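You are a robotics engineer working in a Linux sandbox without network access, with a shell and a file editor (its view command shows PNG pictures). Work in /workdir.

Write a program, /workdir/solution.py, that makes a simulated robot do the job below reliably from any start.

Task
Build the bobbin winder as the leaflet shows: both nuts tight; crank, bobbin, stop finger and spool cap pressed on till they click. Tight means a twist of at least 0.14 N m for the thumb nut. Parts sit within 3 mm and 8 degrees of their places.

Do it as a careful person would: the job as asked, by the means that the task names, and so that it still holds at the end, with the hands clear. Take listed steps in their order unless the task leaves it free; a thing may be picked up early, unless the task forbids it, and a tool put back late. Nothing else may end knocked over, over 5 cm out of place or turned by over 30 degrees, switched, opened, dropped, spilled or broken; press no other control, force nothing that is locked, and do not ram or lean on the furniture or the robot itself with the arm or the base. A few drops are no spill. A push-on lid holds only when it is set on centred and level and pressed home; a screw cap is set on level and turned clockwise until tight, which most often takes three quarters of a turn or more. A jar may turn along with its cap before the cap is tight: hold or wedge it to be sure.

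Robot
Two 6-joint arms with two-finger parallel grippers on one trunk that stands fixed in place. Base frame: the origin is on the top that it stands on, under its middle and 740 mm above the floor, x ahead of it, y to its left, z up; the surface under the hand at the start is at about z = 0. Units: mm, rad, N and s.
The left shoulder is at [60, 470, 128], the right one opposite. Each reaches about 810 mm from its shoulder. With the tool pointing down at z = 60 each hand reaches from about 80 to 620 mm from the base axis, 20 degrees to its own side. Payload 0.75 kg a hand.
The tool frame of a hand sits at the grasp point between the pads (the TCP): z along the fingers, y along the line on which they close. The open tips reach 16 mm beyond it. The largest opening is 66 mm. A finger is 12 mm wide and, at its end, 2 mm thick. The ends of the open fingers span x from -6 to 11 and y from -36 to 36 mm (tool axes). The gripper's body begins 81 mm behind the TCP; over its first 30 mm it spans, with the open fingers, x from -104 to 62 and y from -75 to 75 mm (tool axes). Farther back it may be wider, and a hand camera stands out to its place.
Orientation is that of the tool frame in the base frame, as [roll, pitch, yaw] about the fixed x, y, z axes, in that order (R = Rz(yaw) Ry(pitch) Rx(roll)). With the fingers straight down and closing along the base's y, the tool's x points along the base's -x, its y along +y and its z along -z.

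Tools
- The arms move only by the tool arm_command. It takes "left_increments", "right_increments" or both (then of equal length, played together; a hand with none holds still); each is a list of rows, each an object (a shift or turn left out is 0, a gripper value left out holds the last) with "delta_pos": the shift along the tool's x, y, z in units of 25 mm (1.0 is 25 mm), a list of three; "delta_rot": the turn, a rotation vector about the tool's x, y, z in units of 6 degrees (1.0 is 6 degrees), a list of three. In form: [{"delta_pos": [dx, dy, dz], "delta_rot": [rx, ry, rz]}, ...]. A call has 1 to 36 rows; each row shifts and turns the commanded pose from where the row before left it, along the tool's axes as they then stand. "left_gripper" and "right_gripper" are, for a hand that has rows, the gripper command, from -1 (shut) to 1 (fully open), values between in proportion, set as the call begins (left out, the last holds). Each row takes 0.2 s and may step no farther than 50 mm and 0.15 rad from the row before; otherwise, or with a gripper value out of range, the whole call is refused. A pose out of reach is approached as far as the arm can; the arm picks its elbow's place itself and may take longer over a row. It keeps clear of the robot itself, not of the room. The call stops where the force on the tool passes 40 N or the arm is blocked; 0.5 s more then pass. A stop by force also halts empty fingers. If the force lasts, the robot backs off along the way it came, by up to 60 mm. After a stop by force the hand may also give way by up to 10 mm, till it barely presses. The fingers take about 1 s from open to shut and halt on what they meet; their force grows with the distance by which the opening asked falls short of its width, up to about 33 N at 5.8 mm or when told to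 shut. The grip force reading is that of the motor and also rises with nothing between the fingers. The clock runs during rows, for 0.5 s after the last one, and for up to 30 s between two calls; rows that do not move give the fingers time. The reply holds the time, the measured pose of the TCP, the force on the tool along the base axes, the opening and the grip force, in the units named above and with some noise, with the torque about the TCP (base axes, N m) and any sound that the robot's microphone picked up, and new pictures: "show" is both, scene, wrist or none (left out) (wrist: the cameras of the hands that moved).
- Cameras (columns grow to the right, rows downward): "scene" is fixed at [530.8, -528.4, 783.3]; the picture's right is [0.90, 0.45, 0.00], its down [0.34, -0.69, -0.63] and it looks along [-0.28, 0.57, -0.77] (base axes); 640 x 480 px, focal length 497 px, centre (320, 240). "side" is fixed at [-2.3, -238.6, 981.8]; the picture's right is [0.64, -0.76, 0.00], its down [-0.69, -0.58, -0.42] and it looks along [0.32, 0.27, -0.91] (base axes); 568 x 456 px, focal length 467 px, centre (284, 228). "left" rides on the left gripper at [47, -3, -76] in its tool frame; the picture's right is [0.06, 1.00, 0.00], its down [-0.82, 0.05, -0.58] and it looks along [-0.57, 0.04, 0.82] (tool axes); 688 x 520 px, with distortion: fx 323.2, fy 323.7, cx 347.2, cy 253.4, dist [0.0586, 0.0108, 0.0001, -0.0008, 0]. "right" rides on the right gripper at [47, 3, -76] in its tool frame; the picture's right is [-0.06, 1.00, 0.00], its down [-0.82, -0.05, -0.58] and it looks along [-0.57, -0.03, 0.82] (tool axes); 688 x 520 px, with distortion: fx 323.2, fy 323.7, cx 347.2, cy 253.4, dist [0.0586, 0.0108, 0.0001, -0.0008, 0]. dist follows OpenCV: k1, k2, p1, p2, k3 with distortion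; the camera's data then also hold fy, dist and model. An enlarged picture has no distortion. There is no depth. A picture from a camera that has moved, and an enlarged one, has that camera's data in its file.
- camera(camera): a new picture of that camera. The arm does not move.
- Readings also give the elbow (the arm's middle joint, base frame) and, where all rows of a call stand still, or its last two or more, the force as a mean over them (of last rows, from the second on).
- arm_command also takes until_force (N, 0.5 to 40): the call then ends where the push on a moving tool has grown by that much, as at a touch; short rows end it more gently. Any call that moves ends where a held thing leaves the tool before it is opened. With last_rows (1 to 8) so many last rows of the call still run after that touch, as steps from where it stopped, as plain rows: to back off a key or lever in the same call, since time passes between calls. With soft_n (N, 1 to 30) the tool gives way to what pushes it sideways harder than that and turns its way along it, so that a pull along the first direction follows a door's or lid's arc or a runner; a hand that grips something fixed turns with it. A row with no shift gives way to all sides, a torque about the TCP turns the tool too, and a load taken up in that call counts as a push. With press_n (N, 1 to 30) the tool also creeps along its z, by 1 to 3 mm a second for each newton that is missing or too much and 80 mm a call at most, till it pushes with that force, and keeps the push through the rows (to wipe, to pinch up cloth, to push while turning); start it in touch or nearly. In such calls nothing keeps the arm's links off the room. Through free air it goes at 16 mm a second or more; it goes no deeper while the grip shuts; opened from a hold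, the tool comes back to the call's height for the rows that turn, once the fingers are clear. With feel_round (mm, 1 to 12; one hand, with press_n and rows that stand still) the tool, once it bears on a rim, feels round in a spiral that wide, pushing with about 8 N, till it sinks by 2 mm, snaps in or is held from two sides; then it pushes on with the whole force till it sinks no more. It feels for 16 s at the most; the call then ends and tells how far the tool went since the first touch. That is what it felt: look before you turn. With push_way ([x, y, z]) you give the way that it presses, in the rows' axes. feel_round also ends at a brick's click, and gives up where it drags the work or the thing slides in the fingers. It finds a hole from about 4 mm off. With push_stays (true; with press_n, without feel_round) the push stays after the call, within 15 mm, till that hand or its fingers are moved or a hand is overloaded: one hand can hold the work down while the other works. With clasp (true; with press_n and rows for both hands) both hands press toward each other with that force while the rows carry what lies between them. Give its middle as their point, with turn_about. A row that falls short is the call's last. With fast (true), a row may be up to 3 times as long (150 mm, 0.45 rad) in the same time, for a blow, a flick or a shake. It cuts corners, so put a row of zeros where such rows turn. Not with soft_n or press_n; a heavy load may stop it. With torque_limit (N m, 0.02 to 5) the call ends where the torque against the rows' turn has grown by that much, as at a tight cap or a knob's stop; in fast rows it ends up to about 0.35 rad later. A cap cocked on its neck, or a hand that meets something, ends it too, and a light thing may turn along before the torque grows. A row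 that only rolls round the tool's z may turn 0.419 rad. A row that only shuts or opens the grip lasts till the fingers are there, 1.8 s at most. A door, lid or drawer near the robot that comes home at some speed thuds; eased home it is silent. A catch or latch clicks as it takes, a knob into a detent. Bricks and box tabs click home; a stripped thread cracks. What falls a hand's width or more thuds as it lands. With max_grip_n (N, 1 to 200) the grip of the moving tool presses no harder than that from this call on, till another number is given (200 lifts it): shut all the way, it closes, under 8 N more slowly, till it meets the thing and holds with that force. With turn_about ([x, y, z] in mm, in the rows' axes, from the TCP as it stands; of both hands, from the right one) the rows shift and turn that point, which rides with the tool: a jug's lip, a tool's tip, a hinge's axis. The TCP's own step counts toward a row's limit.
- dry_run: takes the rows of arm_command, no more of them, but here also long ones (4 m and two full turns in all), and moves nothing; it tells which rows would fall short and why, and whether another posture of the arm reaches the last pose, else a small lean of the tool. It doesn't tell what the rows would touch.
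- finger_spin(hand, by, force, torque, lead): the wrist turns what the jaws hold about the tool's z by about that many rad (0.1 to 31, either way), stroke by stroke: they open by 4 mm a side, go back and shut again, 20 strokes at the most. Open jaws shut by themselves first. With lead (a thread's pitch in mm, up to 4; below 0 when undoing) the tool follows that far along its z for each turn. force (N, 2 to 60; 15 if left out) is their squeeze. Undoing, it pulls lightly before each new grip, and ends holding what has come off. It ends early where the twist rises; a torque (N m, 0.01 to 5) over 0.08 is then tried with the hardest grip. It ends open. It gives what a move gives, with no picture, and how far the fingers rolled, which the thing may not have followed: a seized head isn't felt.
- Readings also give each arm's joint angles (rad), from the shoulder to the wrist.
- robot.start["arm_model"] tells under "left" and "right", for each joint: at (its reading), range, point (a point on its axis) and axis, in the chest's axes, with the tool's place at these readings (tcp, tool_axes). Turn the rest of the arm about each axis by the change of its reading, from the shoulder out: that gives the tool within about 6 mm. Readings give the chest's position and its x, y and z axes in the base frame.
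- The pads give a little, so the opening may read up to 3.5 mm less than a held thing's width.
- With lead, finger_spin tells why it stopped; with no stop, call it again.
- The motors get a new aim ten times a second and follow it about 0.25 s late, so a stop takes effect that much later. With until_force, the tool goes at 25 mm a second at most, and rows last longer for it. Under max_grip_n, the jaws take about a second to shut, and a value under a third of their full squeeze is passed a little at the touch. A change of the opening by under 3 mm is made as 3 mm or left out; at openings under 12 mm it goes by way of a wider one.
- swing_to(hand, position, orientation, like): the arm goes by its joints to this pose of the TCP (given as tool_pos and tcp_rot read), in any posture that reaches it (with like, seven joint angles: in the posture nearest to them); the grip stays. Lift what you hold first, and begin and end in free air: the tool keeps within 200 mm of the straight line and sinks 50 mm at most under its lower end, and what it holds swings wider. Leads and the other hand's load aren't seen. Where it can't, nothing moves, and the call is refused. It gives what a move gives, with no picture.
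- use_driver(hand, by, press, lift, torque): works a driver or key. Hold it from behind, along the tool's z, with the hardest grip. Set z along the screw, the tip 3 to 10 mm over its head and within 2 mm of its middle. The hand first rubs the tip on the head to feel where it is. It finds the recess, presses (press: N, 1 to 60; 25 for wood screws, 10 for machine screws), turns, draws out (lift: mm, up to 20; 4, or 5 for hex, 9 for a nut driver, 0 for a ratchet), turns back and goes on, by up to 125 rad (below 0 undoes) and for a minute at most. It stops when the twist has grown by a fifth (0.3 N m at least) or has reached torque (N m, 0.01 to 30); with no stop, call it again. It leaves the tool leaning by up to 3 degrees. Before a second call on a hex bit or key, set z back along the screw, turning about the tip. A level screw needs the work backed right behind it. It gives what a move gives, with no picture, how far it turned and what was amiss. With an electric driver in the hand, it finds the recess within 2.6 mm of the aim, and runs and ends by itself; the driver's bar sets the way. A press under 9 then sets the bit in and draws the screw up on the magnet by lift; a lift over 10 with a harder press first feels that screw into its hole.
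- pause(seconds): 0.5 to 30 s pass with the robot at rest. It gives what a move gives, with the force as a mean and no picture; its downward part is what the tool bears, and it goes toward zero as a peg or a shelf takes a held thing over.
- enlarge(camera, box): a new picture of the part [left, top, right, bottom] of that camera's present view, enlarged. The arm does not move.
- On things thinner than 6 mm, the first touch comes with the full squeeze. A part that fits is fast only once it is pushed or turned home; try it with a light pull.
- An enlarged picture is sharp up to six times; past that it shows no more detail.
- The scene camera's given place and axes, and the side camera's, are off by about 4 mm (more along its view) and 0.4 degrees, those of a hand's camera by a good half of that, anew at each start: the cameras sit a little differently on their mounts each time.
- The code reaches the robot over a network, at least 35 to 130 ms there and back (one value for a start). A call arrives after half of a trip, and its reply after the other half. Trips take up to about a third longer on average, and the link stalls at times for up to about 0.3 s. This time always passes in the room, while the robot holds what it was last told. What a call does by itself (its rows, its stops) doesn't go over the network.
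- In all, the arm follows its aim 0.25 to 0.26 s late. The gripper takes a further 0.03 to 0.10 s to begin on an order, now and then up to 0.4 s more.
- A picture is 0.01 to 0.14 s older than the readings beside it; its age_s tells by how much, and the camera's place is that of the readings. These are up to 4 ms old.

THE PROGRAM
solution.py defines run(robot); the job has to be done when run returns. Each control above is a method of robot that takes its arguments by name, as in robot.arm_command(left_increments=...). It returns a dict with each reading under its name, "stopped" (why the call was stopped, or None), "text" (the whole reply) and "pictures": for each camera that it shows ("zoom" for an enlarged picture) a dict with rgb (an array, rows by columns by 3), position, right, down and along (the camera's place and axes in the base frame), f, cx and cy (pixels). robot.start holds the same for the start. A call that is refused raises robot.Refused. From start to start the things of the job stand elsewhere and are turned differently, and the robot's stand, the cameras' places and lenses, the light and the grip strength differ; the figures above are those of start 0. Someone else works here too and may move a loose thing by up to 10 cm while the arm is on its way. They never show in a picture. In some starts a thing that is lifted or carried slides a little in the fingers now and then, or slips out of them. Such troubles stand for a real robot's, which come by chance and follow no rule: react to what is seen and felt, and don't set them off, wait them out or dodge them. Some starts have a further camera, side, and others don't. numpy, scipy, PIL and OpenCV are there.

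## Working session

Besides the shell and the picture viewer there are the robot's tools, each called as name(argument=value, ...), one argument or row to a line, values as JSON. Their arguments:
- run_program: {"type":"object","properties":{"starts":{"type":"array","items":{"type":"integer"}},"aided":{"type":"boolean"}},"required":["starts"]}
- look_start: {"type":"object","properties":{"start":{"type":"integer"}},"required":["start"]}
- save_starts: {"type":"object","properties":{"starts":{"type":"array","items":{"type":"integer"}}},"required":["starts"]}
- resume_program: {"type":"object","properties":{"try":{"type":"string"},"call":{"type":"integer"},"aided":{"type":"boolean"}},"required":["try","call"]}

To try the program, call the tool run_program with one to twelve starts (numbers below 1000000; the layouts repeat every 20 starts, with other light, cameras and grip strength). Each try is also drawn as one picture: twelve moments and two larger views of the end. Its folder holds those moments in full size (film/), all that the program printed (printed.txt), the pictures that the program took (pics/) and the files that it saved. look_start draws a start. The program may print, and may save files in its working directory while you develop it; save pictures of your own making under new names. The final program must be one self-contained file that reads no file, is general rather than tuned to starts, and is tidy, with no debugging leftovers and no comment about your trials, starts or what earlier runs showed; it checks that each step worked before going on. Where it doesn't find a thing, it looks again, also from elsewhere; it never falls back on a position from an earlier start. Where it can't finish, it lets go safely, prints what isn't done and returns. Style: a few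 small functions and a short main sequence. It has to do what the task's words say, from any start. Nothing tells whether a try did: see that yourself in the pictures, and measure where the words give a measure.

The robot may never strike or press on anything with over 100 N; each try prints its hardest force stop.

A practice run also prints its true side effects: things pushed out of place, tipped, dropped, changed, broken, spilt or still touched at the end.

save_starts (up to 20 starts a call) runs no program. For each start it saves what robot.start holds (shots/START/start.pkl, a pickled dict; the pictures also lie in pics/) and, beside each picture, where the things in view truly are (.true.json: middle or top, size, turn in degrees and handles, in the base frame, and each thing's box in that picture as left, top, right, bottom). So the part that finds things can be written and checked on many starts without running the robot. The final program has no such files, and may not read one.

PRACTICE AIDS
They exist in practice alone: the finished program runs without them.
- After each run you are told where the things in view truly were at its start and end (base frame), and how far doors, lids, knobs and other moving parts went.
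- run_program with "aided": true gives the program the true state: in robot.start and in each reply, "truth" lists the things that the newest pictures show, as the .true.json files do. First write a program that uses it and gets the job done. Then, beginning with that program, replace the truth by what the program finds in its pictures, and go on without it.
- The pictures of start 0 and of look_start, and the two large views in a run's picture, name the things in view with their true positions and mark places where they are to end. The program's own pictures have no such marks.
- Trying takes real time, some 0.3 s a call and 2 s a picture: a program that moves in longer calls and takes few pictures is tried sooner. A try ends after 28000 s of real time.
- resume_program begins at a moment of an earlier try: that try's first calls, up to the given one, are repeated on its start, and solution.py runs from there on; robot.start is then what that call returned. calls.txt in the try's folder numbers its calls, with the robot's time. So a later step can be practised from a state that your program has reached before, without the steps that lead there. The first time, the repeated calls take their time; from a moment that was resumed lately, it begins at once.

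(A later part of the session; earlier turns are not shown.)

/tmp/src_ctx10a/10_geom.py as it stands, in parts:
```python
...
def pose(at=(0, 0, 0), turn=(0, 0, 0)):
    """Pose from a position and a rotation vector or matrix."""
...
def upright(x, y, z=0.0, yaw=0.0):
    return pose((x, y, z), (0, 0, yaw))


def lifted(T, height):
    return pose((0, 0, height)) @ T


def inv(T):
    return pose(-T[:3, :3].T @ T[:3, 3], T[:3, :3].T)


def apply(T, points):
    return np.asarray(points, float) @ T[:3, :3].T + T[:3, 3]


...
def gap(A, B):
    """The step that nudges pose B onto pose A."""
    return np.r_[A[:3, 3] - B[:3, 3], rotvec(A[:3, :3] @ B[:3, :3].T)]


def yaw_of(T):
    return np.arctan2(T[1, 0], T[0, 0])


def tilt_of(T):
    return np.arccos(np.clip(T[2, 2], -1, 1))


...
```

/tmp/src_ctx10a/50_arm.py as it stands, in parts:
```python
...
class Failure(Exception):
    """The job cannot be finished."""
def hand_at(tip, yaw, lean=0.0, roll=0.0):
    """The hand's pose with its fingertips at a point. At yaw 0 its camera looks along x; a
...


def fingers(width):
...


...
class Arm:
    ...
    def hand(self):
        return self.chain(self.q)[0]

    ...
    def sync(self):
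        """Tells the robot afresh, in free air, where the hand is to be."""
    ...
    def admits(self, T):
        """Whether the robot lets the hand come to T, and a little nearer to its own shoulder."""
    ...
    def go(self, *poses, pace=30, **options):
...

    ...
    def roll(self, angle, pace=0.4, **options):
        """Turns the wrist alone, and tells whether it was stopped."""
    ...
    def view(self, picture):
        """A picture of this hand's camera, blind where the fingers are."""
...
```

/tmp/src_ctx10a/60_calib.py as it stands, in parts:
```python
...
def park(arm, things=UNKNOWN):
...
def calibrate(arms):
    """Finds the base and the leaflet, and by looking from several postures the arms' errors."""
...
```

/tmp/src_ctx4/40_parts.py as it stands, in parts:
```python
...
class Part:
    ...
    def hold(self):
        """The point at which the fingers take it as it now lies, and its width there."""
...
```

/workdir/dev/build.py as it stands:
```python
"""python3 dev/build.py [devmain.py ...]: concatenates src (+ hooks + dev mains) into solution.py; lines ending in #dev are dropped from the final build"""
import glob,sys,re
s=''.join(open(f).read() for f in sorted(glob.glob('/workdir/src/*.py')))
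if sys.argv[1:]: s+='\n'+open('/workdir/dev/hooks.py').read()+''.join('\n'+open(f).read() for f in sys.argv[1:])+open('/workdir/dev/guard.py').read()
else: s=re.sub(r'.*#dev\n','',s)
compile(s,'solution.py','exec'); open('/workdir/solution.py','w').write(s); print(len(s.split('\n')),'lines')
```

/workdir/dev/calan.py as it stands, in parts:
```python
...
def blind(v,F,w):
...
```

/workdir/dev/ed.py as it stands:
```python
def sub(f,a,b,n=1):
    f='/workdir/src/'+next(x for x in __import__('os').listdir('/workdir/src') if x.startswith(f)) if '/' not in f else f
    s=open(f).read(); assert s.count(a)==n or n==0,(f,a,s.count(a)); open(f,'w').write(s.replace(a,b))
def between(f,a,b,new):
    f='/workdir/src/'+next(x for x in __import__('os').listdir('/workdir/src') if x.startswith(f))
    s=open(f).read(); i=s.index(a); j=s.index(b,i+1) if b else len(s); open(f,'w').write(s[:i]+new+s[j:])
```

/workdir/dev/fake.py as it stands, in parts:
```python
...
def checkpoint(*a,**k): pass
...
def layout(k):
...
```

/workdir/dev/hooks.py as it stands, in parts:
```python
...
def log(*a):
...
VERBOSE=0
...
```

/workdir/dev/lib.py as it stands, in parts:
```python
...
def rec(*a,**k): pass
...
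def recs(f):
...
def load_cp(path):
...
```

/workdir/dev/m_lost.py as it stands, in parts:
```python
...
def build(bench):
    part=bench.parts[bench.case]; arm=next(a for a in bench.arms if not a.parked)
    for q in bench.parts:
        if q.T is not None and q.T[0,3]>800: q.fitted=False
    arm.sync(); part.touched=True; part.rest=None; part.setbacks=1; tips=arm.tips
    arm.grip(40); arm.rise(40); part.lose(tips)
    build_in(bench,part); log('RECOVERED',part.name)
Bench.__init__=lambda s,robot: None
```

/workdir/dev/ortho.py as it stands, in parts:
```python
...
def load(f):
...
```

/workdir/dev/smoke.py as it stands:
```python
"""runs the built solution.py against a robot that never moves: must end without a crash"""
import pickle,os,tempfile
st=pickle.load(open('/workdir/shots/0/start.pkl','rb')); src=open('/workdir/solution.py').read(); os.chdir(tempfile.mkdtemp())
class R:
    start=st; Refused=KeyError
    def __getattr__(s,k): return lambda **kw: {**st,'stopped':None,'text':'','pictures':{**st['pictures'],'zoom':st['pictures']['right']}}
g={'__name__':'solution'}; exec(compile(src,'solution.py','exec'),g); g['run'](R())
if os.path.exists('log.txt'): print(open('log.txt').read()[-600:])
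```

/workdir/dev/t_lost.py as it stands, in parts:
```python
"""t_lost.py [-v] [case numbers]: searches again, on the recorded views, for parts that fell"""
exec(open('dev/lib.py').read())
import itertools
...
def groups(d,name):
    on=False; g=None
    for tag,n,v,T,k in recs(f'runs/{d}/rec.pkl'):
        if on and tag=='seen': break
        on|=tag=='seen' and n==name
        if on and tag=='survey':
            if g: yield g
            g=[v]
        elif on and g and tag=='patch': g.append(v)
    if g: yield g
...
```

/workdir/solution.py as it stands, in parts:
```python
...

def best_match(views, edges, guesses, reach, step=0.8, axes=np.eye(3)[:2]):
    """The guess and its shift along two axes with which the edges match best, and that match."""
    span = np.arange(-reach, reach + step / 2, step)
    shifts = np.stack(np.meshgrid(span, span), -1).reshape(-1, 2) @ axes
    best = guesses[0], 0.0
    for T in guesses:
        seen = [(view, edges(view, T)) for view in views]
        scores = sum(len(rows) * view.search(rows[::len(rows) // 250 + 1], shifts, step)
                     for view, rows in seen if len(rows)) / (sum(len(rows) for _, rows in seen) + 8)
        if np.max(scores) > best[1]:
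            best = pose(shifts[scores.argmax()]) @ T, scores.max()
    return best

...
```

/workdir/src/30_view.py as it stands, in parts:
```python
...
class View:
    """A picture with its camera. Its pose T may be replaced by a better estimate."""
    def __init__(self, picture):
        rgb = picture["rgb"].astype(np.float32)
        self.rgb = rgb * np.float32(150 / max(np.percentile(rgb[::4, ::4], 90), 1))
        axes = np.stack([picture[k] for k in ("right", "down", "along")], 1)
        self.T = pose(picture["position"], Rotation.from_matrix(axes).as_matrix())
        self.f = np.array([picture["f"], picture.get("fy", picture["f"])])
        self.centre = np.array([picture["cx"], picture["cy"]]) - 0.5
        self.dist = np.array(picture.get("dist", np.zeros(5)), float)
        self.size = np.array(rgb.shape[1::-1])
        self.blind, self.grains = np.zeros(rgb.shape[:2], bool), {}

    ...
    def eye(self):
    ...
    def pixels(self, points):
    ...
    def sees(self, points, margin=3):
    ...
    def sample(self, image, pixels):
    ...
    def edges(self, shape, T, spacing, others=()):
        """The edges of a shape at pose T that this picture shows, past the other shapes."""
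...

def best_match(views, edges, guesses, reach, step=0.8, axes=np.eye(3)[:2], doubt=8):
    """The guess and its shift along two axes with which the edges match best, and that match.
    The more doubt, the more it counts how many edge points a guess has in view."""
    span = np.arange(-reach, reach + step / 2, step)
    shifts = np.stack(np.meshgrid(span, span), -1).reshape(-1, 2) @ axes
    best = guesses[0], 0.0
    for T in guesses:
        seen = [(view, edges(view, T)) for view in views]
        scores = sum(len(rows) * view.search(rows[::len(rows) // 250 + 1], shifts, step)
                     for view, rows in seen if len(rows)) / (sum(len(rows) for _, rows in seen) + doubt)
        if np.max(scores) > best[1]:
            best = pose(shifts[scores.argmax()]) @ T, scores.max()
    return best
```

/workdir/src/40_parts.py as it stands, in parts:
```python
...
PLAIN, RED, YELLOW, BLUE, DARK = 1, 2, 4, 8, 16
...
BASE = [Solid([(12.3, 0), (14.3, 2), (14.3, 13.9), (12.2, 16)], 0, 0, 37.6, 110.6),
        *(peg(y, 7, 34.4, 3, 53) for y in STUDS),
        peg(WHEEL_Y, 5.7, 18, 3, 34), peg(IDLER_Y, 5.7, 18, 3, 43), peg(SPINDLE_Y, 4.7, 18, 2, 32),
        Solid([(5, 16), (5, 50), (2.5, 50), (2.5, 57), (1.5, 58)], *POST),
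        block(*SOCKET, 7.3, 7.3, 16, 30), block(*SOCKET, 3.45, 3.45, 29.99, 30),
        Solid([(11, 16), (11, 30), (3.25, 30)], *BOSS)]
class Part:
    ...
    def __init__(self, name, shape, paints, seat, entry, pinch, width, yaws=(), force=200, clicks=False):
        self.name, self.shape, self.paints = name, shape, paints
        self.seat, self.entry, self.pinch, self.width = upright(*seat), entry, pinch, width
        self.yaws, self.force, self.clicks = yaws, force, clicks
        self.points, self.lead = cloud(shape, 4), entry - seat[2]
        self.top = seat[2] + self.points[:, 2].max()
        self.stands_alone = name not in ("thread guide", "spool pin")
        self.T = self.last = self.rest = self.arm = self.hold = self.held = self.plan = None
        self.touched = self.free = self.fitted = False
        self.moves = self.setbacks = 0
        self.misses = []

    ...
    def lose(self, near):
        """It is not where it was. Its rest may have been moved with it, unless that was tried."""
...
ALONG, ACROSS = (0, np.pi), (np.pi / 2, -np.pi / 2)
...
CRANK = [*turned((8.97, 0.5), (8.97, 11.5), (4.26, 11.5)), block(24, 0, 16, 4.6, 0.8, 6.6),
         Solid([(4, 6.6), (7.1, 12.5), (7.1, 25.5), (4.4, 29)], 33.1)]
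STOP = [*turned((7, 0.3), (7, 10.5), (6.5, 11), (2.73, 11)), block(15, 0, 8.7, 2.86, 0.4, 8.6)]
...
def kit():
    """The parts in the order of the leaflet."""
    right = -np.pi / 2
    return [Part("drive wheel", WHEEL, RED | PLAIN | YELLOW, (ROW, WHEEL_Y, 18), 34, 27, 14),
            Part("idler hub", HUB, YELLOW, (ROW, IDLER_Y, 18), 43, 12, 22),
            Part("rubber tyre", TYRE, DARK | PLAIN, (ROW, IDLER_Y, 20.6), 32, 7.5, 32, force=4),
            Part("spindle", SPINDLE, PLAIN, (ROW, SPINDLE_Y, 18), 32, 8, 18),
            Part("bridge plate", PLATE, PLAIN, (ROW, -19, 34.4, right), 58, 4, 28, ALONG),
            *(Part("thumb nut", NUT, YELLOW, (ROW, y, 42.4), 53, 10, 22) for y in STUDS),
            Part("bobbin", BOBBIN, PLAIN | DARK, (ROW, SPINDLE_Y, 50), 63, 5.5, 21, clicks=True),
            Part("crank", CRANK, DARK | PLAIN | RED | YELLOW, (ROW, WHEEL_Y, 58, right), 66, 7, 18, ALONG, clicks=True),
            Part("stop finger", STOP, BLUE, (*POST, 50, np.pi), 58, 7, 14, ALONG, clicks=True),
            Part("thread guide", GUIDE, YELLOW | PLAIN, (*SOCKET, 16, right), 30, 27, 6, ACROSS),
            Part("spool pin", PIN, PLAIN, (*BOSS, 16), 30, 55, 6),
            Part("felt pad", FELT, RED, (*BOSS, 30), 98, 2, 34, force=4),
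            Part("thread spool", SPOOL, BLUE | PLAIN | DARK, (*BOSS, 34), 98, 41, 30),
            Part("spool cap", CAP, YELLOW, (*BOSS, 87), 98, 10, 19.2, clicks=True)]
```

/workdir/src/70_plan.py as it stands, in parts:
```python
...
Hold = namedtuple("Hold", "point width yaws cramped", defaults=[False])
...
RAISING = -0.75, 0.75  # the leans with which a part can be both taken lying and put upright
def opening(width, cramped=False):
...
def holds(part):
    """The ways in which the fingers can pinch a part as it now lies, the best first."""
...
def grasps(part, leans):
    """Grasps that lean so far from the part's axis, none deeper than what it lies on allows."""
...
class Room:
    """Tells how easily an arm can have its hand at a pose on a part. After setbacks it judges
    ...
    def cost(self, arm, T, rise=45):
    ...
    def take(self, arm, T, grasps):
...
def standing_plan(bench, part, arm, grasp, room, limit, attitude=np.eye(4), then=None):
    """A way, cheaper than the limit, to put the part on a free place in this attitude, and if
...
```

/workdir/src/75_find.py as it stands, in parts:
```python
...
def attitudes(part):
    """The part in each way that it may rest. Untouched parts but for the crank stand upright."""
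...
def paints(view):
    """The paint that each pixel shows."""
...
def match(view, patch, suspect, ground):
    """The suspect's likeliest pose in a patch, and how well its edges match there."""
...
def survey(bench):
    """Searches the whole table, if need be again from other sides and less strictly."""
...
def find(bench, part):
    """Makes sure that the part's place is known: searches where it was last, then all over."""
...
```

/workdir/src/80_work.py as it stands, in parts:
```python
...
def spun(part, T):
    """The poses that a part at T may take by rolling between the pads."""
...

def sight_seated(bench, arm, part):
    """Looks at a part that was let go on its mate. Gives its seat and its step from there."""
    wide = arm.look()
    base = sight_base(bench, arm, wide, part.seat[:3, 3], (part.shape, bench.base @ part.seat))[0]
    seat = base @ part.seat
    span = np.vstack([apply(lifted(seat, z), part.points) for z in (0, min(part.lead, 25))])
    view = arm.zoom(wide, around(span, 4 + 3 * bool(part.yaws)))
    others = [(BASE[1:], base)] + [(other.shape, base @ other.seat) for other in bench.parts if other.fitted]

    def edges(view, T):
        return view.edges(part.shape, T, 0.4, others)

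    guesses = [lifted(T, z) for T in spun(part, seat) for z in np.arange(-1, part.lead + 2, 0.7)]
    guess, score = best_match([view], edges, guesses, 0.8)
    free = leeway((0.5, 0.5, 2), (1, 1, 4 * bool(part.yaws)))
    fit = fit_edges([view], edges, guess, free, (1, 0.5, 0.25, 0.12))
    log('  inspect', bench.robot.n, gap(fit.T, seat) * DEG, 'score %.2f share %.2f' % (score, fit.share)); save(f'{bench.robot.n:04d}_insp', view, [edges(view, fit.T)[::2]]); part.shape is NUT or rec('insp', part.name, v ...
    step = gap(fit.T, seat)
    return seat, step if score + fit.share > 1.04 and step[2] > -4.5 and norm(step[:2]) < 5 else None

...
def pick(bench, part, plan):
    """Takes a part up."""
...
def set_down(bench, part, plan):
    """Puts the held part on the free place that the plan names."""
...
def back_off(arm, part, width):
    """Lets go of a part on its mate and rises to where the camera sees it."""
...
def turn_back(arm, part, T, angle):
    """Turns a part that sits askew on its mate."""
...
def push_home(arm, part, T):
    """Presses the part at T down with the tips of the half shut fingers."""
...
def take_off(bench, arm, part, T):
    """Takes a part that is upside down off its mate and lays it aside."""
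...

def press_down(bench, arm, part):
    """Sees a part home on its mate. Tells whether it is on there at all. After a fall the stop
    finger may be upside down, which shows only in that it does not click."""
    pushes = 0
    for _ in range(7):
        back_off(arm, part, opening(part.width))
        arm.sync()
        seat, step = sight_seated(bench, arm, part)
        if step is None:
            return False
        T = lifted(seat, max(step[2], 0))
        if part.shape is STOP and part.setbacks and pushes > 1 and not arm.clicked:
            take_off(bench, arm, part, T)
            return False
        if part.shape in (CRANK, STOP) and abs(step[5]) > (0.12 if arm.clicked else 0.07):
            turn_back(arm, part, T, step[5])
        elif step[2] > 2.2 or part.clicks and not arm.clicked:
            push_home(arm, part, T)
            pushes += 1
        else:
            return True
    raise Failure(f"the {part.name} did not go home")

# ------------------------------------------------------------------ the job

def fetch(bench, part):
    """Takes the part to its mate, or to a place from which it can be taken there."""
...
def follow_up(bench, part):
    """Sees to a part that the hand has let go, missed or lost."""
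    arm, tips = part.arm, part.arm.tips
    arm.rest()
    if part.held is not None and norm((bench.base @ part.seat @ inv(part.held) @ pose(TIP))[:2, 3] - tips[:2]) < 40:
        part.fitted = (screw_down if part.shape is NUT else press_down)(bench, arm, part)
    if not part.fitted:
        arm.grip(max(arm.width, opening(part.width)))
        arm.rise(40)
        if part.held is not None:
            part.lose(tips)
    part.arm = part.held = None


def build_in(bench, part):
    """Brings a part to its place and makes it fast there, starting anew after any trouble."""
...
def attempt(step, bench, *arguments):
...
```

```bash
cd /workdir && cat > dev/t_swing.py <<'EOF'
exec(open('dev/lib.py').read())
import json
K=kit(); names={p.name:p for p in K}
def wide_of(d,v):
    fs=sorted(_g.glob(d+'/pics/*.json'),key=lambda f:int(os.path.basename(f).split('_')[0])); last=None
    for f in fs:
        j=json.load(open(f))
        if 'zoom' not in f: last=f,j
        elif abs(j['f']-v.f[0])<.06 and abs(j['cx']-.5-v.centre[0])<.06 and abs(j['cy']-.5-v.centre[1])<.06 and norm(np.subtract(j['position'],v.eye))<25:
            f,j=last; j['rgb']=cv2.imread(f[:-5]+'.png')[...,::-1]; return View(j),('left' if 'left' in f else 'right')
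for d in sys.argv[1:]:
    cp=sorted(_g.glob(d+'/cp_7.pkl'))
    if not cp: continue
    b=load_cp(cp[0]); out=[]
    for tag,name,v,T,k in recs(d+'/rec.pkl'):
        if tag!='insp' or name not in('crank','stop finger'): continue
        w,side=wide_of(d,v); arm=next(a for a in b.arms if a.side==side)
        w.T=arm.mount; part=names[name]; width=opening(part.width); blind=np.zeros(w.blind.shape,np.uint8)
        for (near, far, far_root, root, outer), s in zip(fingers(width), (60, -60)):
            corners = [far, near, outer, root, root + (1, s, 0), far_root + (0, s, -25), 1.45 * far_root - 0.45 * far]
            rim = np.linspace(corners, np.roll(corners, -1, 0), 6, axis=1).reshape(-1, 3)
            cv2.fillPoly(blind, [w.pixels(rim).round().astype(np.int32)], 1)
        w.blind=cv2.dilate(blind,np.ones((7,7)))>0; w.T=v.T
        seat=k['seat']; base=seat@inv(part.seat); others=[(BASE[1:],base)]+[(o.shape,base@o.seat) for o in K[:K.index(part)]]
        t=time.time()
        guesses=[lifted(seat,2)@upright(0,0,0,a) for a in np.arange(-np.pi,np.pi,.06)]
        sc=np.array([best_match([w],lambda view,T:view.edges(part.shape,T,.5,others),[g],1.6,doubt=1000)[1] for g in guesses]); a=np.arange(-np.pi,np.pi,.06)*57.3
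        i=sc.argmax(); far=np.abs(a-a[i])>25
        out.append('%s %.0f>%.0f(%.2f)'%(name[0],gap(T,seat)[5]*57.3,a[i],sc[far].max()/sc[i]))
    print(d[5:],' '.join(out),'%.1fs'%(time.time()-t),flush=True)
EOF
export OMP_NUM_THREADS=1; python3 -W ignore dev/t_swing.py runs/047_start* runs/040_start*
```

```text
047_start78 c 1>2(0.71) c -0>2(0.75) s 1>2(0.97) s -0>-1(0.88) 1.6s
047_start79 c -0>-1(0.70) c -0>-1(0.65) s 0>-1(0.92) s -1>-1(0.97) 1.1s
047_start88 c 4>6(0.60) c 3>2(0.71) s 0>-1(0.98) s -0>-1(0.85) 1.7s
047_start89 c -0>-1(0.71) c -1>-1(0.78) s 2>2(0.71) s 1>2(0.81) 1.1s
047_start90 c 1>2(0.72) c 0>2(0.72) s -3>-84(0.97) s -3>-5(0.94) 1.9s
047_start92 c -1>-1(0.65) c -0>-1(0.70) s 5>2(0.74) s 10>9(0.72) s -1>-1(0.70) s -2>-5(0.72) 1.1s
047_start93 c 1>-1(0.73) c 0>-1(0.85) s 0>2(0.98) s 1>2(0.96) 1.6s
047_start94 c 1>2(0.76) c 2>2(0.67) s 0>-1(0.73) s -5>-5(0.78) s 1>-1(0.78) s -3>-5(0.71) s 5>6(0.82) s 1>2(0.77) s 3>2(0.86) 1.4s
047_start95 c 0>-1(0.75) c -0>-1(0.75) s 0>-1(0.76) s -1>2(0.76) 1.4s
047_start96 c -1>-1(0.73) c -0>-1(0.73) s -20>-22(0.74) s 4>6(0.75) s -6>-8(0.75) s 0>2(0.73) s -2>-1(0.74) 1.7s
047_start97 c 0>2(0.74) c 0>-1(0.75) s 0>-1(0.82) s -36>68(0.74) s -33>85(0.80) s -35>95(0.72) s 3>123(0.74) s -6>116(0.74) s -2>123(0.79) 1.5s
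040_start62 c -0>2(0.77) c 0>-1(0.68) s -1>-1(0.71) s -1>2(0.80) 1.7s
040_start63 c -1>-1(0.65) s 1>-1(0.91) s -1>-1(0.91) 1.7s
040_start64 c 1>-1(0.66) c 1>-1(0.72) s 0>2(0.79) s -2>-1(0.84) 1.7s
040_start65 c -0>-1(0.71) s 4>2(0.72) s 4>2(0.72) s 4>2(0.71) 1.6s
040_start66 c -1>-1(0.64) c 1>-1(0.63) s 1>-1(0.70) s -0>-1(0.74) 1.7s
040_start67 c 1>-1(0.67) c -0>-1(0.69) s 1>2(0.74) s 2>2(0.81) 1.5s
040_start69 c -1>-1(0.73) c 0>-1(0.67) s -0>-1(0.70) s -0>-1(0.68) 1.7s
040_start72 c 0>-1(0.73) c 0>2(0.77) s 5>6(0.74) s 6>6(0.68) s 2>2(0.69) s 3>2(0.68) 1.7s
040_start75 c 1>2(0.60) c 1>2(0.61) s -0>-1(0.73) s -2>-1(0.79) 1.0s
040_start76 c -1>-1(0.82) c 1>2(0.74) s -0>2(0.74) s 0>-1(0.71) 1.6s
```

```bash
cd /workdir && python3 - <<'EOF'
exec(open('dev/ed.py').read())
sub('30','''def best_match(views, edges, guesses, reach, step=0.8, axes=np.eye(3)[:2], doubt=8):
    """The guess and its shift along two axes with which the edges match best, and that match.
    The more doubt, the more it counts how many edge points a guess has in view."""''','''def best_match(views, edges, guesses, reach, step=0.8, axes=np.eye(3)[:2]):
    """The guess and its shift along two axes with which the edges match best, and that match."""''')
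sub('30','for _, rows in seen) + doubt)','for _, rows in seen) + 8)')
sub('80','''def sight_seated(bench''','''def swing_of(view, T):
    """Roughly how far the blue arm of the stop finger is swung from where it points at T."""
    yaws = np.arange(-np.pi, np.pi, 0.05)
    points = apply(T, [[(r * np.cos(yaw), r * np.sin(yaw), 10) for r in range(12, 23, 2)] for yaw in yaws])
    blue = view.sample(np.float32(paints(view) == BLUE), view.pixels(points)) * view.sees(points)
    if VERBOSE: print(blue.sum().round(1), (blue.mean(1) > 0.5).sum(), end=' ')  #dev
    return np.angle(1 + (blue.mean(1) > 0.5) @ np.exp(1j * yaws))


def sight_seated(bench''')
s=open('dev/t_swing.py').read()
i=s.index("        guesses=[lifted"); j=s.index("    print(d[5:]")
s=s[:i]+"        out.append('%s %.0f>%.0f'%(name[0],gap(T,seat)[5]*57.3,swing_of(w,seat)*57.3))\n"+s[j:]
s=s.replace("name not in('crank','stop finger')","name!='stop finger'").replace("K=kit()","VERBOSE=1; K=kit()")
open('dev/t_swing.py','w').write(s)
EOF
export OMP_NUM_THREADS=1; python3 -W ignore dev/t_swing.py runs/047_start* runs/040_start* runs/038_start*; grep -n "def tints" -A8 src/*.py
```

```text
146.9 22 145.6 20 047_start78 s 1>-61 s -0>-49 0.2s
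144.4 19 145.6 20 047_start79 s 0>-38 s -1>-40 0.2s
148.8 20 135.5 20 047_start88 s 0>-59 s -0>-48 0.2s
497.3 80 486.7 75 047_start89 s 2>-7 s 1>3 0.2s
133.6 14 154.9 21 047_start90 s -3>-3 s -3>-40 0.2s
520.2 84 488.0 76 491.3 78 508.1 80 047_start92 s 5>-1 s 10>-7 s -1>-10 s -2>-10 0.3s
158.7 22 147.9 20 047_start93 s 0>-29 s 1>-26 0.2s
269.4 44 223.0 30 434.9 72 513.8 83 462.2 76 477.8 78 457.7 74 047_start94 s 0>-23 s -5>-23 s 1>-1 s -3>0 s 5>-1 s 1>-1 s 3>-7 0.2s
510.7 83 493.4 80 047_start95 s 0>0 s -1>2 0.2s
570.2 90 549.5 88 533.6 81 545.0 84 597.6 96 047_start96 s -20>16 s 4>30 s -6>24 s 0>27 s -2>-1 0.2s
311.3 46 482.0 83 495.6 69 446.1 69 330.0 45 397.8 55 372.8 50 047_start97 s 0>151 s -36>169 s -33>89 s -35>-177 s 3>-175 s -6>-168 s -2>174 0.0s
523.5 84 508.1 80 040_start62 s -1>-4 s -1>-1 0.2s
148.1 25 161.5 26 040_start63 s 1>-76 s -1>-81 0.2s
492.0 76 521.9 85 040_start64 s 0>-1 s -2>0 0.2s
538.2 88 502.8 81 506.7 82 040_start65 s 4>-1 s 4>-5 s 4>-4 0.2s
519.8 84 504.2 82 040_start66 s 1>-1 s -0>-1 0.2s
486.6 80 401.4 67 040_start67 s 1>-4 s 2>6 0.2s
514.4 81 522.9 86 040_start69 s -0>-9 s -0>-1 0.2s
527.3 85 511.6 81 511.7 82 524.0 85 040_start72 s 5>0 s 6>-2 s 2>-4 s 3>0 0.2s
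514.7 82 489.5 80 040_start75 s -0>2 s -2>5 0.2s
582.6 87 617.4 100 040_start76 s -0>17 s 0>-1 0.2s
568.8 88 570.7 85 038_start56 s 3>19 s -0>-16 0.2s
038_start57  1.1s
188.1 29 209.2 34 038_start58 s -1>-50 s -3>-58 0.3s
500.5 81 525.9 86 512.7 84 493.6 77 038_start59 s -14>-5 s 5>-1 s 4>-1 s 4>9 0.2s
514.6 84 493.8 79 038_start60 s 1>-1 s -0>-2 0.2s
534.5 85 535.8 87 038_start61 s 2>-5 s 2>0 0.3s
173.5 23 189.4 30 038_start68 s -0>-37 s -1>-52 0.2s
150.5 21 224.3 31 192.6 27 170.5 27 226.7 31 211.1 31 038_start70 s -7>-43 s 7>-75 s 9>-40 s 14>-22 s 1>-76 s -1>-26 0.2s
557.0 89 543.2 87 038_start71 s -0>0 s 0>0 0.2s
143.8 23 156.7 22 038_start73 s 1>-59 s -1>-48 0.2s
src/60_calib.py:8:def tints(view):
src/60_calib.py-9-    """The picture's colours as shares of the table's colour."""
src/60_calib.py-10-    rgb = cv2.GaussianBlur(view.rgb, (0, 0), 0.8)
src/60_calib.py-11-    some = rgb[::4, ::4][~view.blind[::4, ::4]]
src/60_calib.py-12-    light = some.sum(1)
src/60_calib.py-13-    return rgb / np.median(some[light > 0.75 * np.percentile(light, 70)], axis=0)
src/60_calib.py-14-
src/60_calib.py-15-
src/60_calib.py-16-def spot_base(view):
```

```bash
cd /workdir && python3 - <<'EOF'
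exec(open('dev/ed.py').read())
between('80','    blue = view.sample(np.float32(paints','def sight_seated','''    _, green, blue = np.moveaxis(view.sample(view.rgb + 10, view.pixels(points)), -1, 0)
    blue = (np.log(blue / green) * view.sees(points)).mean(1)
    if VERBOSE: print(np.percentile(blue, [75, 100]).round(2), end=' ')  #dev
    return np.angle(1 + (blue > max(blue.max() - 0.1, 0.15)) @ np.exp(1j * yaws))


''')
EOF
export OMP_NUM_THREADS=1; python3 -W ignore dev/t_swing.py runs/047_start* runs/040_start* runs/038_start* | cut -c1-200
```

```text
[-0.13  0.4 ] [-0.14  0.35] 047_start78 s 1>0 s -0>-1 0.2s
[-0.12  0.42] [-0.11  0.36] 047_start79 s 0>-1 s -1>-1 0.2s
[-0.08  0.39] [-0.07  0.36] 047_start88 s 0>-1 s -0>-1 0.2s
[-0.19  0.49] [-0.18  0.5 ] 047_start89 s 2>2 s 1>2 0.2s
[-0.07  0.42] [-0.07  0.35] 047_start90 s -3>-3 s -3>-3 0.2s
[-0.21  0.48] [-0.18  0.48] [-0.17  0.48] [-0.21  0.5 ] 047_start92 s 5>4 s 10>8 s -1>-2 s -2>-3 0.3s
[-0.05  0.46] [-0.06  0.38] 047_start93 s 0>0 s 1>-1 0.2s
[-0.2   0.53] [-0.11  0.54] [-0.2   0.52] [-0.2   0.52] [-0.19  0.51] [-0.19  0.52] [-0.18  0.54] 047_start94 s 0>0 s -5>-6 s 1>0 s -3>-3 s 5>3 s 1>-1 s 3>2 0.3s
[-0.21  0.52] [-0.19  0.54] 047_start95 s 0>-1 s -1>-1 0.2s
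[-0.15  0.45] [-0.14  0.44] [-0.15  0.49] [-0.15  0.46] [-0.16  0.53] 047_start96 s -20>-17 s 4>3 s -6>-5 s 0>0 s -2>-1 0.2s
[-0.11  0.34] [-0.2   0.46] [-0.12  0.44] [-0.11  0.42] [-0.1   0.42] [-0.11  0.43] [-0.14  0.44] 047_start97 s 0>0 s -36>60 s -33>76 s -35>87 s 3>113 s -6>107 s -2>116 0.0s
[-0.22  0.43] [-0.22  0.47] 040_start62 s -1>-1 s -1>-1 0.2s
[-0.14  0.41] [-0.14  0.36] 040_start63 s 1>0 s -1>-1 0.2s
[-0.19  0.5 ] [-0.2   0.51] 040_start64 s 0>-1 s -2>-3 0.2s
[-0.23  0.45] [-0.23  0.46] [-0.22  0.47] 040_start65 s 4>3 s 4>3 s 4>2 0.2s
[-0.14  0.53] [-0.14  0.55] 040_start66 s 1>0 s -0>-1 0.2s
[-0.2   0.49] [-0.12  0.52] 040_start67 s 1>2 s 2>2 0.2s
[-0.14  0.5 ] [-0.15  0.53] 040_start69 s -0>-1 s -0>-1 0.2s
[-0.2   0.47] [-0.2   0.47] [-0.2   0.48] [-0.2   0.49] 040_start72 s 5>4 s 6>5 s 2>2 s 3>2 0.2s
[-0.2   0.48] [-0.2  0.5] 040_start75 s -0>0 s -2>-1 0.2s
[-0.2   0.46] [-0.21  0.49] 040_start76 s -0>0 s 0>2 0.2s
[-0.15  0.43] [-0.16  0.51] 038_start56 s 3>3 s -0>0 0.2s
038_start57  1.0s
[-0.07  0.48] [-0.08  0.4 ] 038_start58 s -1>0 s -3>-3 0.2s
[-0.18  0.46] [-0.2   0.47] [-0.18  0.45] [-0.18  0.5 ] 038_start59 s -14>-13 s 5>4 s 4>2 s 4>2 0.2s
[-0.18  0.52] [-0.19  0.55] 038_start60 s 1>2 s -0>0 0.2s
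[-0.13  0.52] [-0.13  0.57] 038_start61 s 2>0 s 2>0 0.2s
[-0.06  0.49] [-0.06  0.42] 038_start68 s -0>0 s -1>-2 0.2s
[-0.08  0.38] [-0.08  0.46] [-0.09  0.43] [-0.08  0.42] [-0.08  0.36] [-0.08  0.34] 038_start70 s -7>-6 s 7>7 s 9>7 s 14>11 s 1>-1 s -1>-1 0.2s
[-0.19  0.45] [-0.2   0.49] 038_start71 s -0>2 s 0>-1 0.2s
[-0.08  0.45] [-0.08  0.4 ] 038_start73 s 1>0 s -1>-1 0.2s
```

```bash
cd /workdir && python3 - <<'EOF'
exec(open('dev/ed.py').read())
sub('80','''    if VERBOSE: print(np.percentile(blue, [75, 100]).round(2), end=' ')  #dev
''','')
sub('80','''    seat = base @ part.seat
    span = np.vstack([apply(lifted(seat, z), part.points) for z in (0, min(part.lead, 25))])
''','''    seat = base @ part.seat
    start = seat @ upright(0, 0, 0, swing_of(wide, seat) if part.shape is STOP else 0)
    span = np.vstack([apply(lifted(start, z), part.points) for z in (0, min(part.lead, 25))])
''')
sub('80','for T in spun(part, seat) for z','for T in spun(part, start) for z')
between('80','def press_down','# ------------------------------------------------------------------ the job','''def square_up(bench, arm, part):
    """Turns a leaning hand upright over the seat if the arm allows it. Tells whether it did."""
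    T = hand_at(apply(bench.base @ part.seat, (0, 0, part.pinch)), yaw_of(arm.hand) + np.pi)
    possible = tilt_of(arm.hand) < 3.05 and Room(bench, part).cost(arm, T) < 3 and arm.admits(T)
    if possible:
        arm.go(lifted(T, arm.hand[2, 3] - T[2, 3]))
        log('   squared up', arm.robot.n)  #dev
    return possible


def press_down(bench, arm, part):
    """Sees a part home on its mate. Tells whether it is; if not, it has to be taken up anew.
    After a fall the stop finger may be upside down, which shows only in that it does not click."""
    pushes = 0
    for _ in range(14):
        back_off(arm, part, opening(part.width))
        arm.sync()
        seat, step = sight_seated(bench, arm, part)
        if step is None:
            return False
        T, loose = lifted(seat, max(step[2], 0)), part.clicks and not arm.clicked
        swing = step[5] * (part.shape in (CRANK, STOP))
        if not loose and abs(swing) < 0.12 and step[2] < 2.2:
            return True
        if loose and abs(swing) > 0.6:
            part.T, part.held = T @ upright(0, 0, 0, swing), None
            return False
        if loose and part.shape is STOP and part.fallen and pushes > 1:
            take_off(bench, arm, part, T)
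            return False
        if square_up(bench, arm, part):
            continue
        if abs(swing) > (0.07 if loose else 0.12):
            turn_back(arm, part, T, swing)
        else:
            push_home(arm, part, T)
            pushes += 1
    raise Failure(f"the {part.name} did not go home")

''')
sub('80','''        if part.held is not None:
            part.lose(tips)
''','''        if part.held is not None:
            part.fallen = True
            part.lose(tips)
''')
sub('40','self.touched = self.free = self.fitted = False','self.touched = self.fallen = self.free = self.fitted = False')
EOF
cat dev/t_plan.py | head -30; cat dev/fake.py | head -60
```

```text
"""random displacements of each part by up to 100 mm: is there a plan?"""
__name__='x'
exec(open('dev/fake.py').read())
rng=np.random.default_rng(int(sys.argv[1])); bad=n=0
def log(*a): pass
for k in map(int,sys.argv[2:]):
  for rep in range(2):
    b=layout(k)
    for p in b.parts:
        T0=p.T
        if not p.rest:
            R=Relief(b.things(p),12)
            for _ in range(50):
                a=rng.uniform(0,6.3); T=nudged(T0,np.r_[np.array([np.cos(a),np.sin(a),0])*rng.uniform(60,100),0,0,rng.uniform(-.5,.5)])
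                if R.depth(apply(T,p.points)*(1,1,0))<=0 and -30<T[0,3]<520 and abs(T[1,3])<560: p.T=T; break
        at=p.T[:2,3].round(); n+=1
        try:
            import io,contextlib
            with contextlib.redirect_stdout(io.StringIO()) as o: build_in(b,p)
            if o.getvalue(): print(k,at,o.getvalue().split('\n')[0])
        except Failure as e: print(k,'FAIL',at,e,o.getvalue().split('\n')[0],flush=True); bad+=1; p.fitted=True; p.arm=None
print(bad,'of',n)
"""Smoke test: runs solution.py's code on a kinematic stand-in with the pictures' results made up."""
exec(open('dev/lib.py').read())
exec(open('dev/hooks.py').read().split('def log')[0])
import builtins
def checkpoint(*a,**k): pass
class Fake:
    Refused=KeyError
    def __init__(s,b): s.start=pickle.load(open('shots/0/start.pkl','rb')); s.b=b; s.T={a.side:inv(a.root)@a.chain(a.read)[0] for a in b.arms}; s.w=dict(left=66,right=66); s.q={a.side:a.read for a in b.arms}; s.n=0; s.clock=0; s.text=''
    def out(s,stopped=None):
        s.n+=1; o=dict(stopped=stopped,text=s.text,pictures=dict(s.start['pictures'])); s.text=''
        for a in s.b.arms:
            T=s.T[a.side]; s.q[a.side]=a.solve(a.root@T,s.q[a.side])
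            o.update({a.side+k:v for k,v in{'_width':s.w[a.side],'_ft_force':[0,0,0],'_ft_torque':[0,0,.3],'_tcp_rot':Rotation.from_matrix(T[:3,:3]).as_euler('xyz'),'_tool_pos':T[:3,3],'_joint angles':np.insert(s.q[a.side],2,0)}.items()})
        return o
    def arm_command(s,**k):
        for a in s.b.arms:
            for r in k.get(a.side+'_increments',[]):
                s.T[a.side]=s.T[a.side]@pose(np.array(r.get('delta_pos',(0,0,0)))*25,np.array(r['delta_rot'])*np.radians(6)); s.q[a.side]=a.solve(a.root@s.T[a.side],s.q[a.side]); s.clock+=.2
            if a.side+'_gripper' in k:
                s.w[a.side]=(k[a.side+'_gripper']+1)*33
                if s.w[a.side]<1: s.w[a.side]=next((p.hold.width-1 for p in s.b.parts if p.arm is a),0)
        s.clock+=.5
        return s.out('torque' if 'torque_limit' in k else None)
    def dry_run(s,**k): return dict(text='')
    def swing_to(s,hand,position,orientation,like): s.T[hand]=pose(position,Rotation.from_euler('xyz',orientation).as_matrix()); return s.out()
Arm.lag=lambda s,q,way: np.zeros(6)
Arm.look=lambda s: s.rest()
_press=Arm.press
def press(s,f): s.clicked=True
Arm.press=press
def sight_part(*a): pass
def sight_held(*a): pass
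def sight_base(b,*a): return b.base,None
def sight_mate(*a): return np.eye(4)
def sight_seated(b,arm,p): return b.base@p.seat,np.zeros(6)
def log(*a):
    if a[0] in('TROUBLE',) or a[0]=='PLAN' and (not isinstance(a[4],str) or not a[5].endswith(('lean 0','lean -0'))): print('   ',*a)
exec('def truth_pose'+open('dev/hooks.py').read().split('def truth_pose')[1].split('JL=')[0])
LAY=pickle.load(open('dev/layouts.pkl','rb'))
def layout(k):
    b=load_cp('runs/030_start3%d/cp_cal.pkl'%(k%10)); b.robot=Fake(b); b.base,b.leaflet=LAY[k]; tr=list(TRUTH[k])
    for p in b.parts:
        t=next(t for t in tr if t['name']==p.name); tr.remove(t); p.T=truth_pose(t); p.arm=p.held=p.last=None
    g,pin=b.parts[10],b.parts[11]; d=pin.T[:3,3]-g.T[:3,3]; g.T=upright(*g.T[:3,3],np.arctan2(d[1],d[0]))
    b.rests[0].T=b.parts[4].T@pose((0,0,-12)); b.rests[1].T=g.T@pose((0,0,-8))
    for a in b.arms: a.robot=b.robot; a.aim=a.read
    return b
if __name__=='__main__':
  for k in map(int,sys.argv[1:]):
    b=layout(k); t=time.time(); print('layout',k,b.base[:2,3])
    try:
        for p in b.parts: build_in(b,p)
    except Failure as e: print('FAIL',e)
    try: [withdraw(b,a) for a in b.arms]
    except Trouble as e: print('WITHDRAW',e)
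    print('  calls',b.robot.n,'clock %.0f'%b.robot.clock,'cpu %.0f'%(time.time()-t),flush=True)
```

```bash
cd /workdir && cat > dev/t_flip.py <<'EOF'
"""each fallen attitude at the part's own place: how many stages till it is fitted?"""
__name__='x'
exec(open('dev/fake.py').read())
import io,contextlib
rng=np.random.default_rng(1); L=[]
def log(*a):
    if a[0]=='PLAN': L.append(('S' if isinstance(a[4],str) else '')+a[5].split()[-1])
    if a[0]=='TROUBLE': L.append('T')
for k in map(int,sys.argv[2:]):
  for i in map(int,sys.argv[1].split(',')):
    b=layout(k); p=b.parts[i]; p.touched=True
    for w in list(attitudes(p))[1:]:
        if tilt_of(w.attitude)<.8: continue
        b=layout(k); p=b.parts[i]; p.touched=True; p.rest=None
        for q in b.parts[:i]: q.fitted=True; q.rest=None
        p.T=upright(*p.T[:2,3],0,rng.uniform(0,6.3))@w.attitude; L.clear(); t=time.time(); p.setbacks=1
        try:
            with contextlib.redirect_stdout(io.StringIO()) as o: build_in(b,p)
        except Failure as e: L.append('FAIL')
        print(k,p.name,'tilt %.0f:'%(tilt_of(w.attitude)*57.3),' '.join(L),'%.0fs'%(time.time()-t),flush=True)
EOF
export OMP_NUM_THREADS=1; timeout 550 python3 -W ignore dev/t_flip.py 0,1,3,5,9,14 11 > /tmp/a.txt 2>&1 & timeout 550 python3 -W ignore dev/t_flip.py 1,14,9,0 4 16 > /tmp/b.txt 2>&1; wait; cat /tmp/a.txt /tmp/b.txt
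```

```text
11 drive wheel tilt 122: 75 S-0 4s
11 idler hub tilt 109: 62 S-0 3s
11 idler hub tilt 180: 137 109 62 S-0 7s
11 spindle tilt 90: 43 S-0 5s
11 spindle tilt 101: 109 54 S-0 6s
11 thumb nut tilt 90: 90 43 S-0 5s
11 thumb nut tilt 180: 137 90 43 S-0 7s
11 stop finger tilt 90: 43 S-0 5s
11 stop finger tilt 90: 43 S-0 5s
11 spool cap tilt 123: 76 S-0 4s
11 spool cap tilt 180: 137 109 76 S-0 8s
4 idler hub tilt 109: 90 62 S-0 5s
4 idler hub tilt 180: 137 90 62 S-0 7s
Traceback (most recent call last):
  File "/workdir/dev/t_flip.py", line 18, in <module>
    with contextlib.redirect_stdout(io.StringIO()) as o: build_in(b,p)
                                                         ~~~~~~~~^^^^^
  File "/workdir/src/80_work.py", line 450, in build_in
    fetch(bench, part)
    ~~~~~^^^^^^^^^^^^^
  File "/workdir/src/80_work.py", line 420, in fetch
    find(bench, part)
    ~~~~^^^^^^^^^^^^^
  File "/workdir/src/75_find.py", line 237, in find
    look(bench, part.last * (1, 1, 0))
    ~~~~^^^^^^^^^^^^^^^^^^^^^^^^^^^^^^
  File "/workdir/src/75_find.py", line 217, in look_round
    look_from(bench, arm, sum(ways, [])[:4], 0.43)
    ~~~~~~~~~^^^^^^^^^^^^^^^^^^^^^^^^^^^^^^^^^^^^^
  File "/workdir/src/75_find.py", line 199, in look_from
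    search(bench, arm, least)
    ~~~~~~^^^^^^^^^^^^^^^^^^^
  File "/workdir/src/75_find.py", line 164, in search
    painted = paints(wide)
  File "/workdir/src/75_find.py", line 78, in paints
    r, g, b = np.moveaxis(np.log(tints(view) + 0.03), -1, 0)
                                 ~~~~~^^^^^^
  File "/workdir/src/60_calib.py", line 10, in tints
    rgb = cv2.GaussianBlur(view.rgb, (0, 0), 0.8)
                           ^^^^^^^^
AttributeError: 'NoneType' object has no attribute 'rgb'
```

```bash
cd /workdir && sed -i 's/^rng=np.random.default_rng(1); L=\[\]/rng=np.random.default_rng(1); L=[]\ndef find(b,p):\n    if L.count("T")>2: raise Failure("no plan")/' dev/t_flip.py && export OMP_NUM_THREADS=1; timeout 550 python3 -W ignore dev/t_flip.py 1,14,5,9 0 1 2 3 5 > /tmp/a.txt 2>&1 & timeout 550 python3 -W ignore dev/t_flip.py 1,14,5,9 4 16 7 8 9 > /tmp/b.txt 2>&1; wait; cat /tmp/a.txt /tmp/b.txt | sort -k2,5 | cut -c1-100
```

```text
0 idler hub tilt 109: 90 62 S-0 4s
1 idler hub tilt 109: 62 S-0 4s
16 idler hub tilt 109: 109 62 S-0 6s
2 idler hub tilt 109: 62 S-0 3s
3 idler hub tilt 109: 109 62 S-0 6s
4 idler hub tilt 109: 90 62 S-0 5s
5 idler hub tilt 109: 62 S-0 4s
7 idler hub tilt 109: 109 62 S-0 5s
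8 idler hub tilt 109: 62 S-0 4s
9 idler hub tilt 109: 62 S-0 3s
0 idler hub tilt 180: 137 90 62 S-0 5s
1 idler hub tilt 180: 137 62 S-0 4s
16 idler hub tilt 180: 137 90 62 S-0 8s
2 idler hub tilt 180: 137 90 62 S-0 7s
3 idler hub tilt 180: 137 90 62 S-0 7s
4 idler hub tilt 180: 137 90 62 S-0 4s
5 idler hub tilt 180: 137 90 62 S-0 6s
7 idler hub tilt 180: 137 109 62 S-0 7s
8 idler hub tilt 180: 137 90 62 S-0 8s
9 idler hub tilt 180: 137 90 62 S-0 6s
0 spool cap tilt 123: 76 S9 4s
1 spool cap tilt 123: 76 S-0 3s
16 spool cap tilt 123: 76 S-0 4s
2 spool cap tilt 123: 76 S-0 3s
3 spool cap tilt 123: 109 76 S-0 7s
4 spool cap tilt 123: T T T FAIL 2s
5 spool cap tilt 123: 109 76 S-0 6s
7 spool cap tilt 123: 76 S-0 3s
8 spool cap tilt 123: 76 S-0 4s
9 spool cap tilt 123: 109 76 S-0 5s
0 spool cap tilt 180: 137 109 76 S-0 6s
1 spool cap tilt 180: 137 90 76 S-0 5s
16 spool cap tilt 180: 137 109 76 S-0 8s
2 spool cap tilt 180: 137 90 76 S-0 7s
3 spool cap tilt 180: 137 90 76 S-0 9s
4 spool cap tilt 180: 137 T T T FAIL 4s
5 spool cap tilt 180: 137 109 76 S-0 9s
7 spool cap tilt 180: 137 90 76 S-0 8s
8 spool cap tilt 180: 137 90 76 S-0 8s
9 spool cap tilt 180: 137 90 76 S-0 8s
0 stop finger tilt 90: 90 43 S9 10s
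0 stop finger tilt 90: 90 43 S9 9s
1 stop finger tilt 90: 43 S-0 5s
1 stop finger tilt 90: 90 43 S-0 11s
16 stop finger tilt 90: 43 S-0 7s
16 stop finger tilt 90: 90 43 S-0 9s
2 stop finger tilt 90: 90 43 S-0 9s
2 stop finger tilt 90: 90 43 S-0 9s
3 stop finger tilt 90: 90 43 S-0 10s
3 stop finger tilt 90: 90 43 S-0 9s
4 stop finger tilt 90: 90 43 S-0 7s
4 stop finger tilt 90: 90 43 S-0 7s
5 stop finger tilt 90: 43 S-0 3s
5 stop finger tilt 90: 43 S-0 3s
7 stop finger tilt 90: 43 S-0 6s
7 stop finger tilt 90: 43 S-0 7s
8 stop finger tilt 90: 43 S-0 5s
8 stop finger tilt 90: 43 S-0 5s
9 stop finger tilt 90: 90 43 S-0 10s
9 stop finger tilt 90: 90 43 S-0 9s
0 thumb nut tilt 180: 137 90 43 S-0 5s
1 thumb nut tilt 180: 137 90 43 S-0 7s
16 thumb nut tilt 180: 137 43 S-0 6s
2 thumb nut tilt 180: 137 90 43 S-0 7s
3 thumb nut tilt 180: 137 90 43 S-0 7s
4 thumb nut tilt 180: 137 43 S-0 3s
5 thumb nut tilt 180: 137 90 43 S-0 5s
7 thumb nut tilt 180: 137 90 43 S-0 7s
8 thumb nut tilt 180: 137 90 43 S-0 8s
9 thumb nut tilt 180: 137 43 S-0 6s
0 thumb nut tilt 90: 43 S-0 2s
1 thumb nut tilt 90: 90 43 S-0 5s
16 thumb nut tilt 90: 43 S-0 4s
2 thumb nut tilt 90: 43 S-0 4s
3 thumb nut tilt 90: 43 S-0 4s
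4 thumb nut tilt 90: 43 S-0 4s
5 thumb nut tilt 90: 90 43 S-0 5s
7 thumb nut tilt 90: 90 43 S-0 6s
8 thumb nut tilt 90: 43 S-0 4s
9 thumb nut tilt 90: 90 43 S-0 6s
```

```bash
cd /workdir && cat > dev/m_flip.py <<'EOF'
# dev: turns parts upside down, to practise the recovery
def capsize(bench,part):
    for stage in range(3):
        if tilt_of(part.T)>3: break
        plan=None; room=None
        part.hold=holds(part)[1 if part.shape is STOP and not part.lying else 0]._replace(cramped=False)
        if part.shape is STOP: part.hold=Hold((8.35,0,5.5),30.7,ACROSS)
        elif part.lying: part.hold=part.hold._replace(point=(0,0,1.6),width=2*max(r for r,z in part.shape[0].profile))
        room=Room(bench,part); t=tilt_of(part.T)
        for arm in bench.arms:
            cost,grasp=room.take(arm,part.T,[g@pose((0,0,-2*(not part.lying))) for g in grasps(part,(-t,t) if part.lying else RAISING)])
            if grasp is None: continue
            if part.lying: att=min((part.T@pose(turn=a*grasp[:3,1]) for a in(-.75,.75)),key=lambda T:T[2,2])
            else: att=min((part.T@pose(turn=a*grasp[:3,1]) for a in ACROSS),key=lambda T:(T@grasp)[2,2])
            plan=plan or standing_plan(bench,part,arm,grasp,room,6,att)
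        if plan is None: break
        part.plan,part.arm,part.free=plan,plan.arm,False
        try: pick(bench,part,plan); set_down(bench,part,plan)
        except Trouble as e: log('HARNESS',e)
        at=part.T[:3,3] if part.T is not None else part.last; follow_up(bench,part)
        part.lose(at); find(bench,part)
    log('CAPSIZED',part.name,tilt_of(part.T)); part.setbacks=1; part.fallen=True
def right(bench,part):
    for _ in range(10):
        try:
            find(bench,part)
            if tilt_of(part.T)<.2: break
            fetch(bench,part)
        except Trouble as e: log('TROUBLE',e); part.setbacks+=1
        if part.arm: follow_up(bench,part)
    part.lose(part.T[:3,3]); find(bench,part); log('RIGHTED',part.name,tilt_of(part.T))
def build(bench):
    for arm in bench.arms: park(arm)
    bench.base, bench.leaflet = calibrate(bench.arms)
    survey(bench); checkpoint(bench,'found')
    for k in (1,14,9):
        part=bench.parts[k]
        try:
            capsize(bench,part)
            if k==9: build_in(bench,part); log('RECOVERED')
            else: right(bench,part)
        except (Failure,Trouble) as e:
            log('FAILED',repr(e))
            for a in bench.arms: attempt(withdraw,bench,a)
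            part.arm=part.held=None
            if part.T is None: part.T=pose((900,0,0))
EOF
export OMP_NUM_THREADS=1; python3 dev/build.py dev/m_flip.py && python3 -W ignore dev/smoke.py | tail -3; python3 -W ignore dev/fake.py 8 17
```

```text
2099 lines
FAILED 24 the base was not found
END 0.0

layout 8 [124.99 -66.84]
    PLAN thumb nut right 172 [ 180.   -220.     -0.69] yaw 21 75 lean 5
    PLAN crank right 280 [ 260.  -300.     8.8] yaw 75 45 lean 90
    PLAN crank right 303 [ 240.   -280.     -0.49] yaw 45 180 lean 43
  calls 513 clock 650 cpu 26
layout 17 [220.    80.95]
    PLAN thumb nut right 168 [120.    60.    -0.69] yaw 53 90 lean -0
    PLAN crank right 276 [320.  -80.    8.8] yaw 222 132 lean 90
    PLAN crank right 299 [100.   -60.    -0.49] yaw 312 180 lean 43
    PLAN crank right 320 seated yaw 90 90 lean 9
    PLAN stop finger left 354 seated yaw 29 0 lean 17
    PLAN spool cap right 479 [120.    60.    -0.39] yaw 47 90 lean -0
  calls 540 clock 686 cpu 45
```

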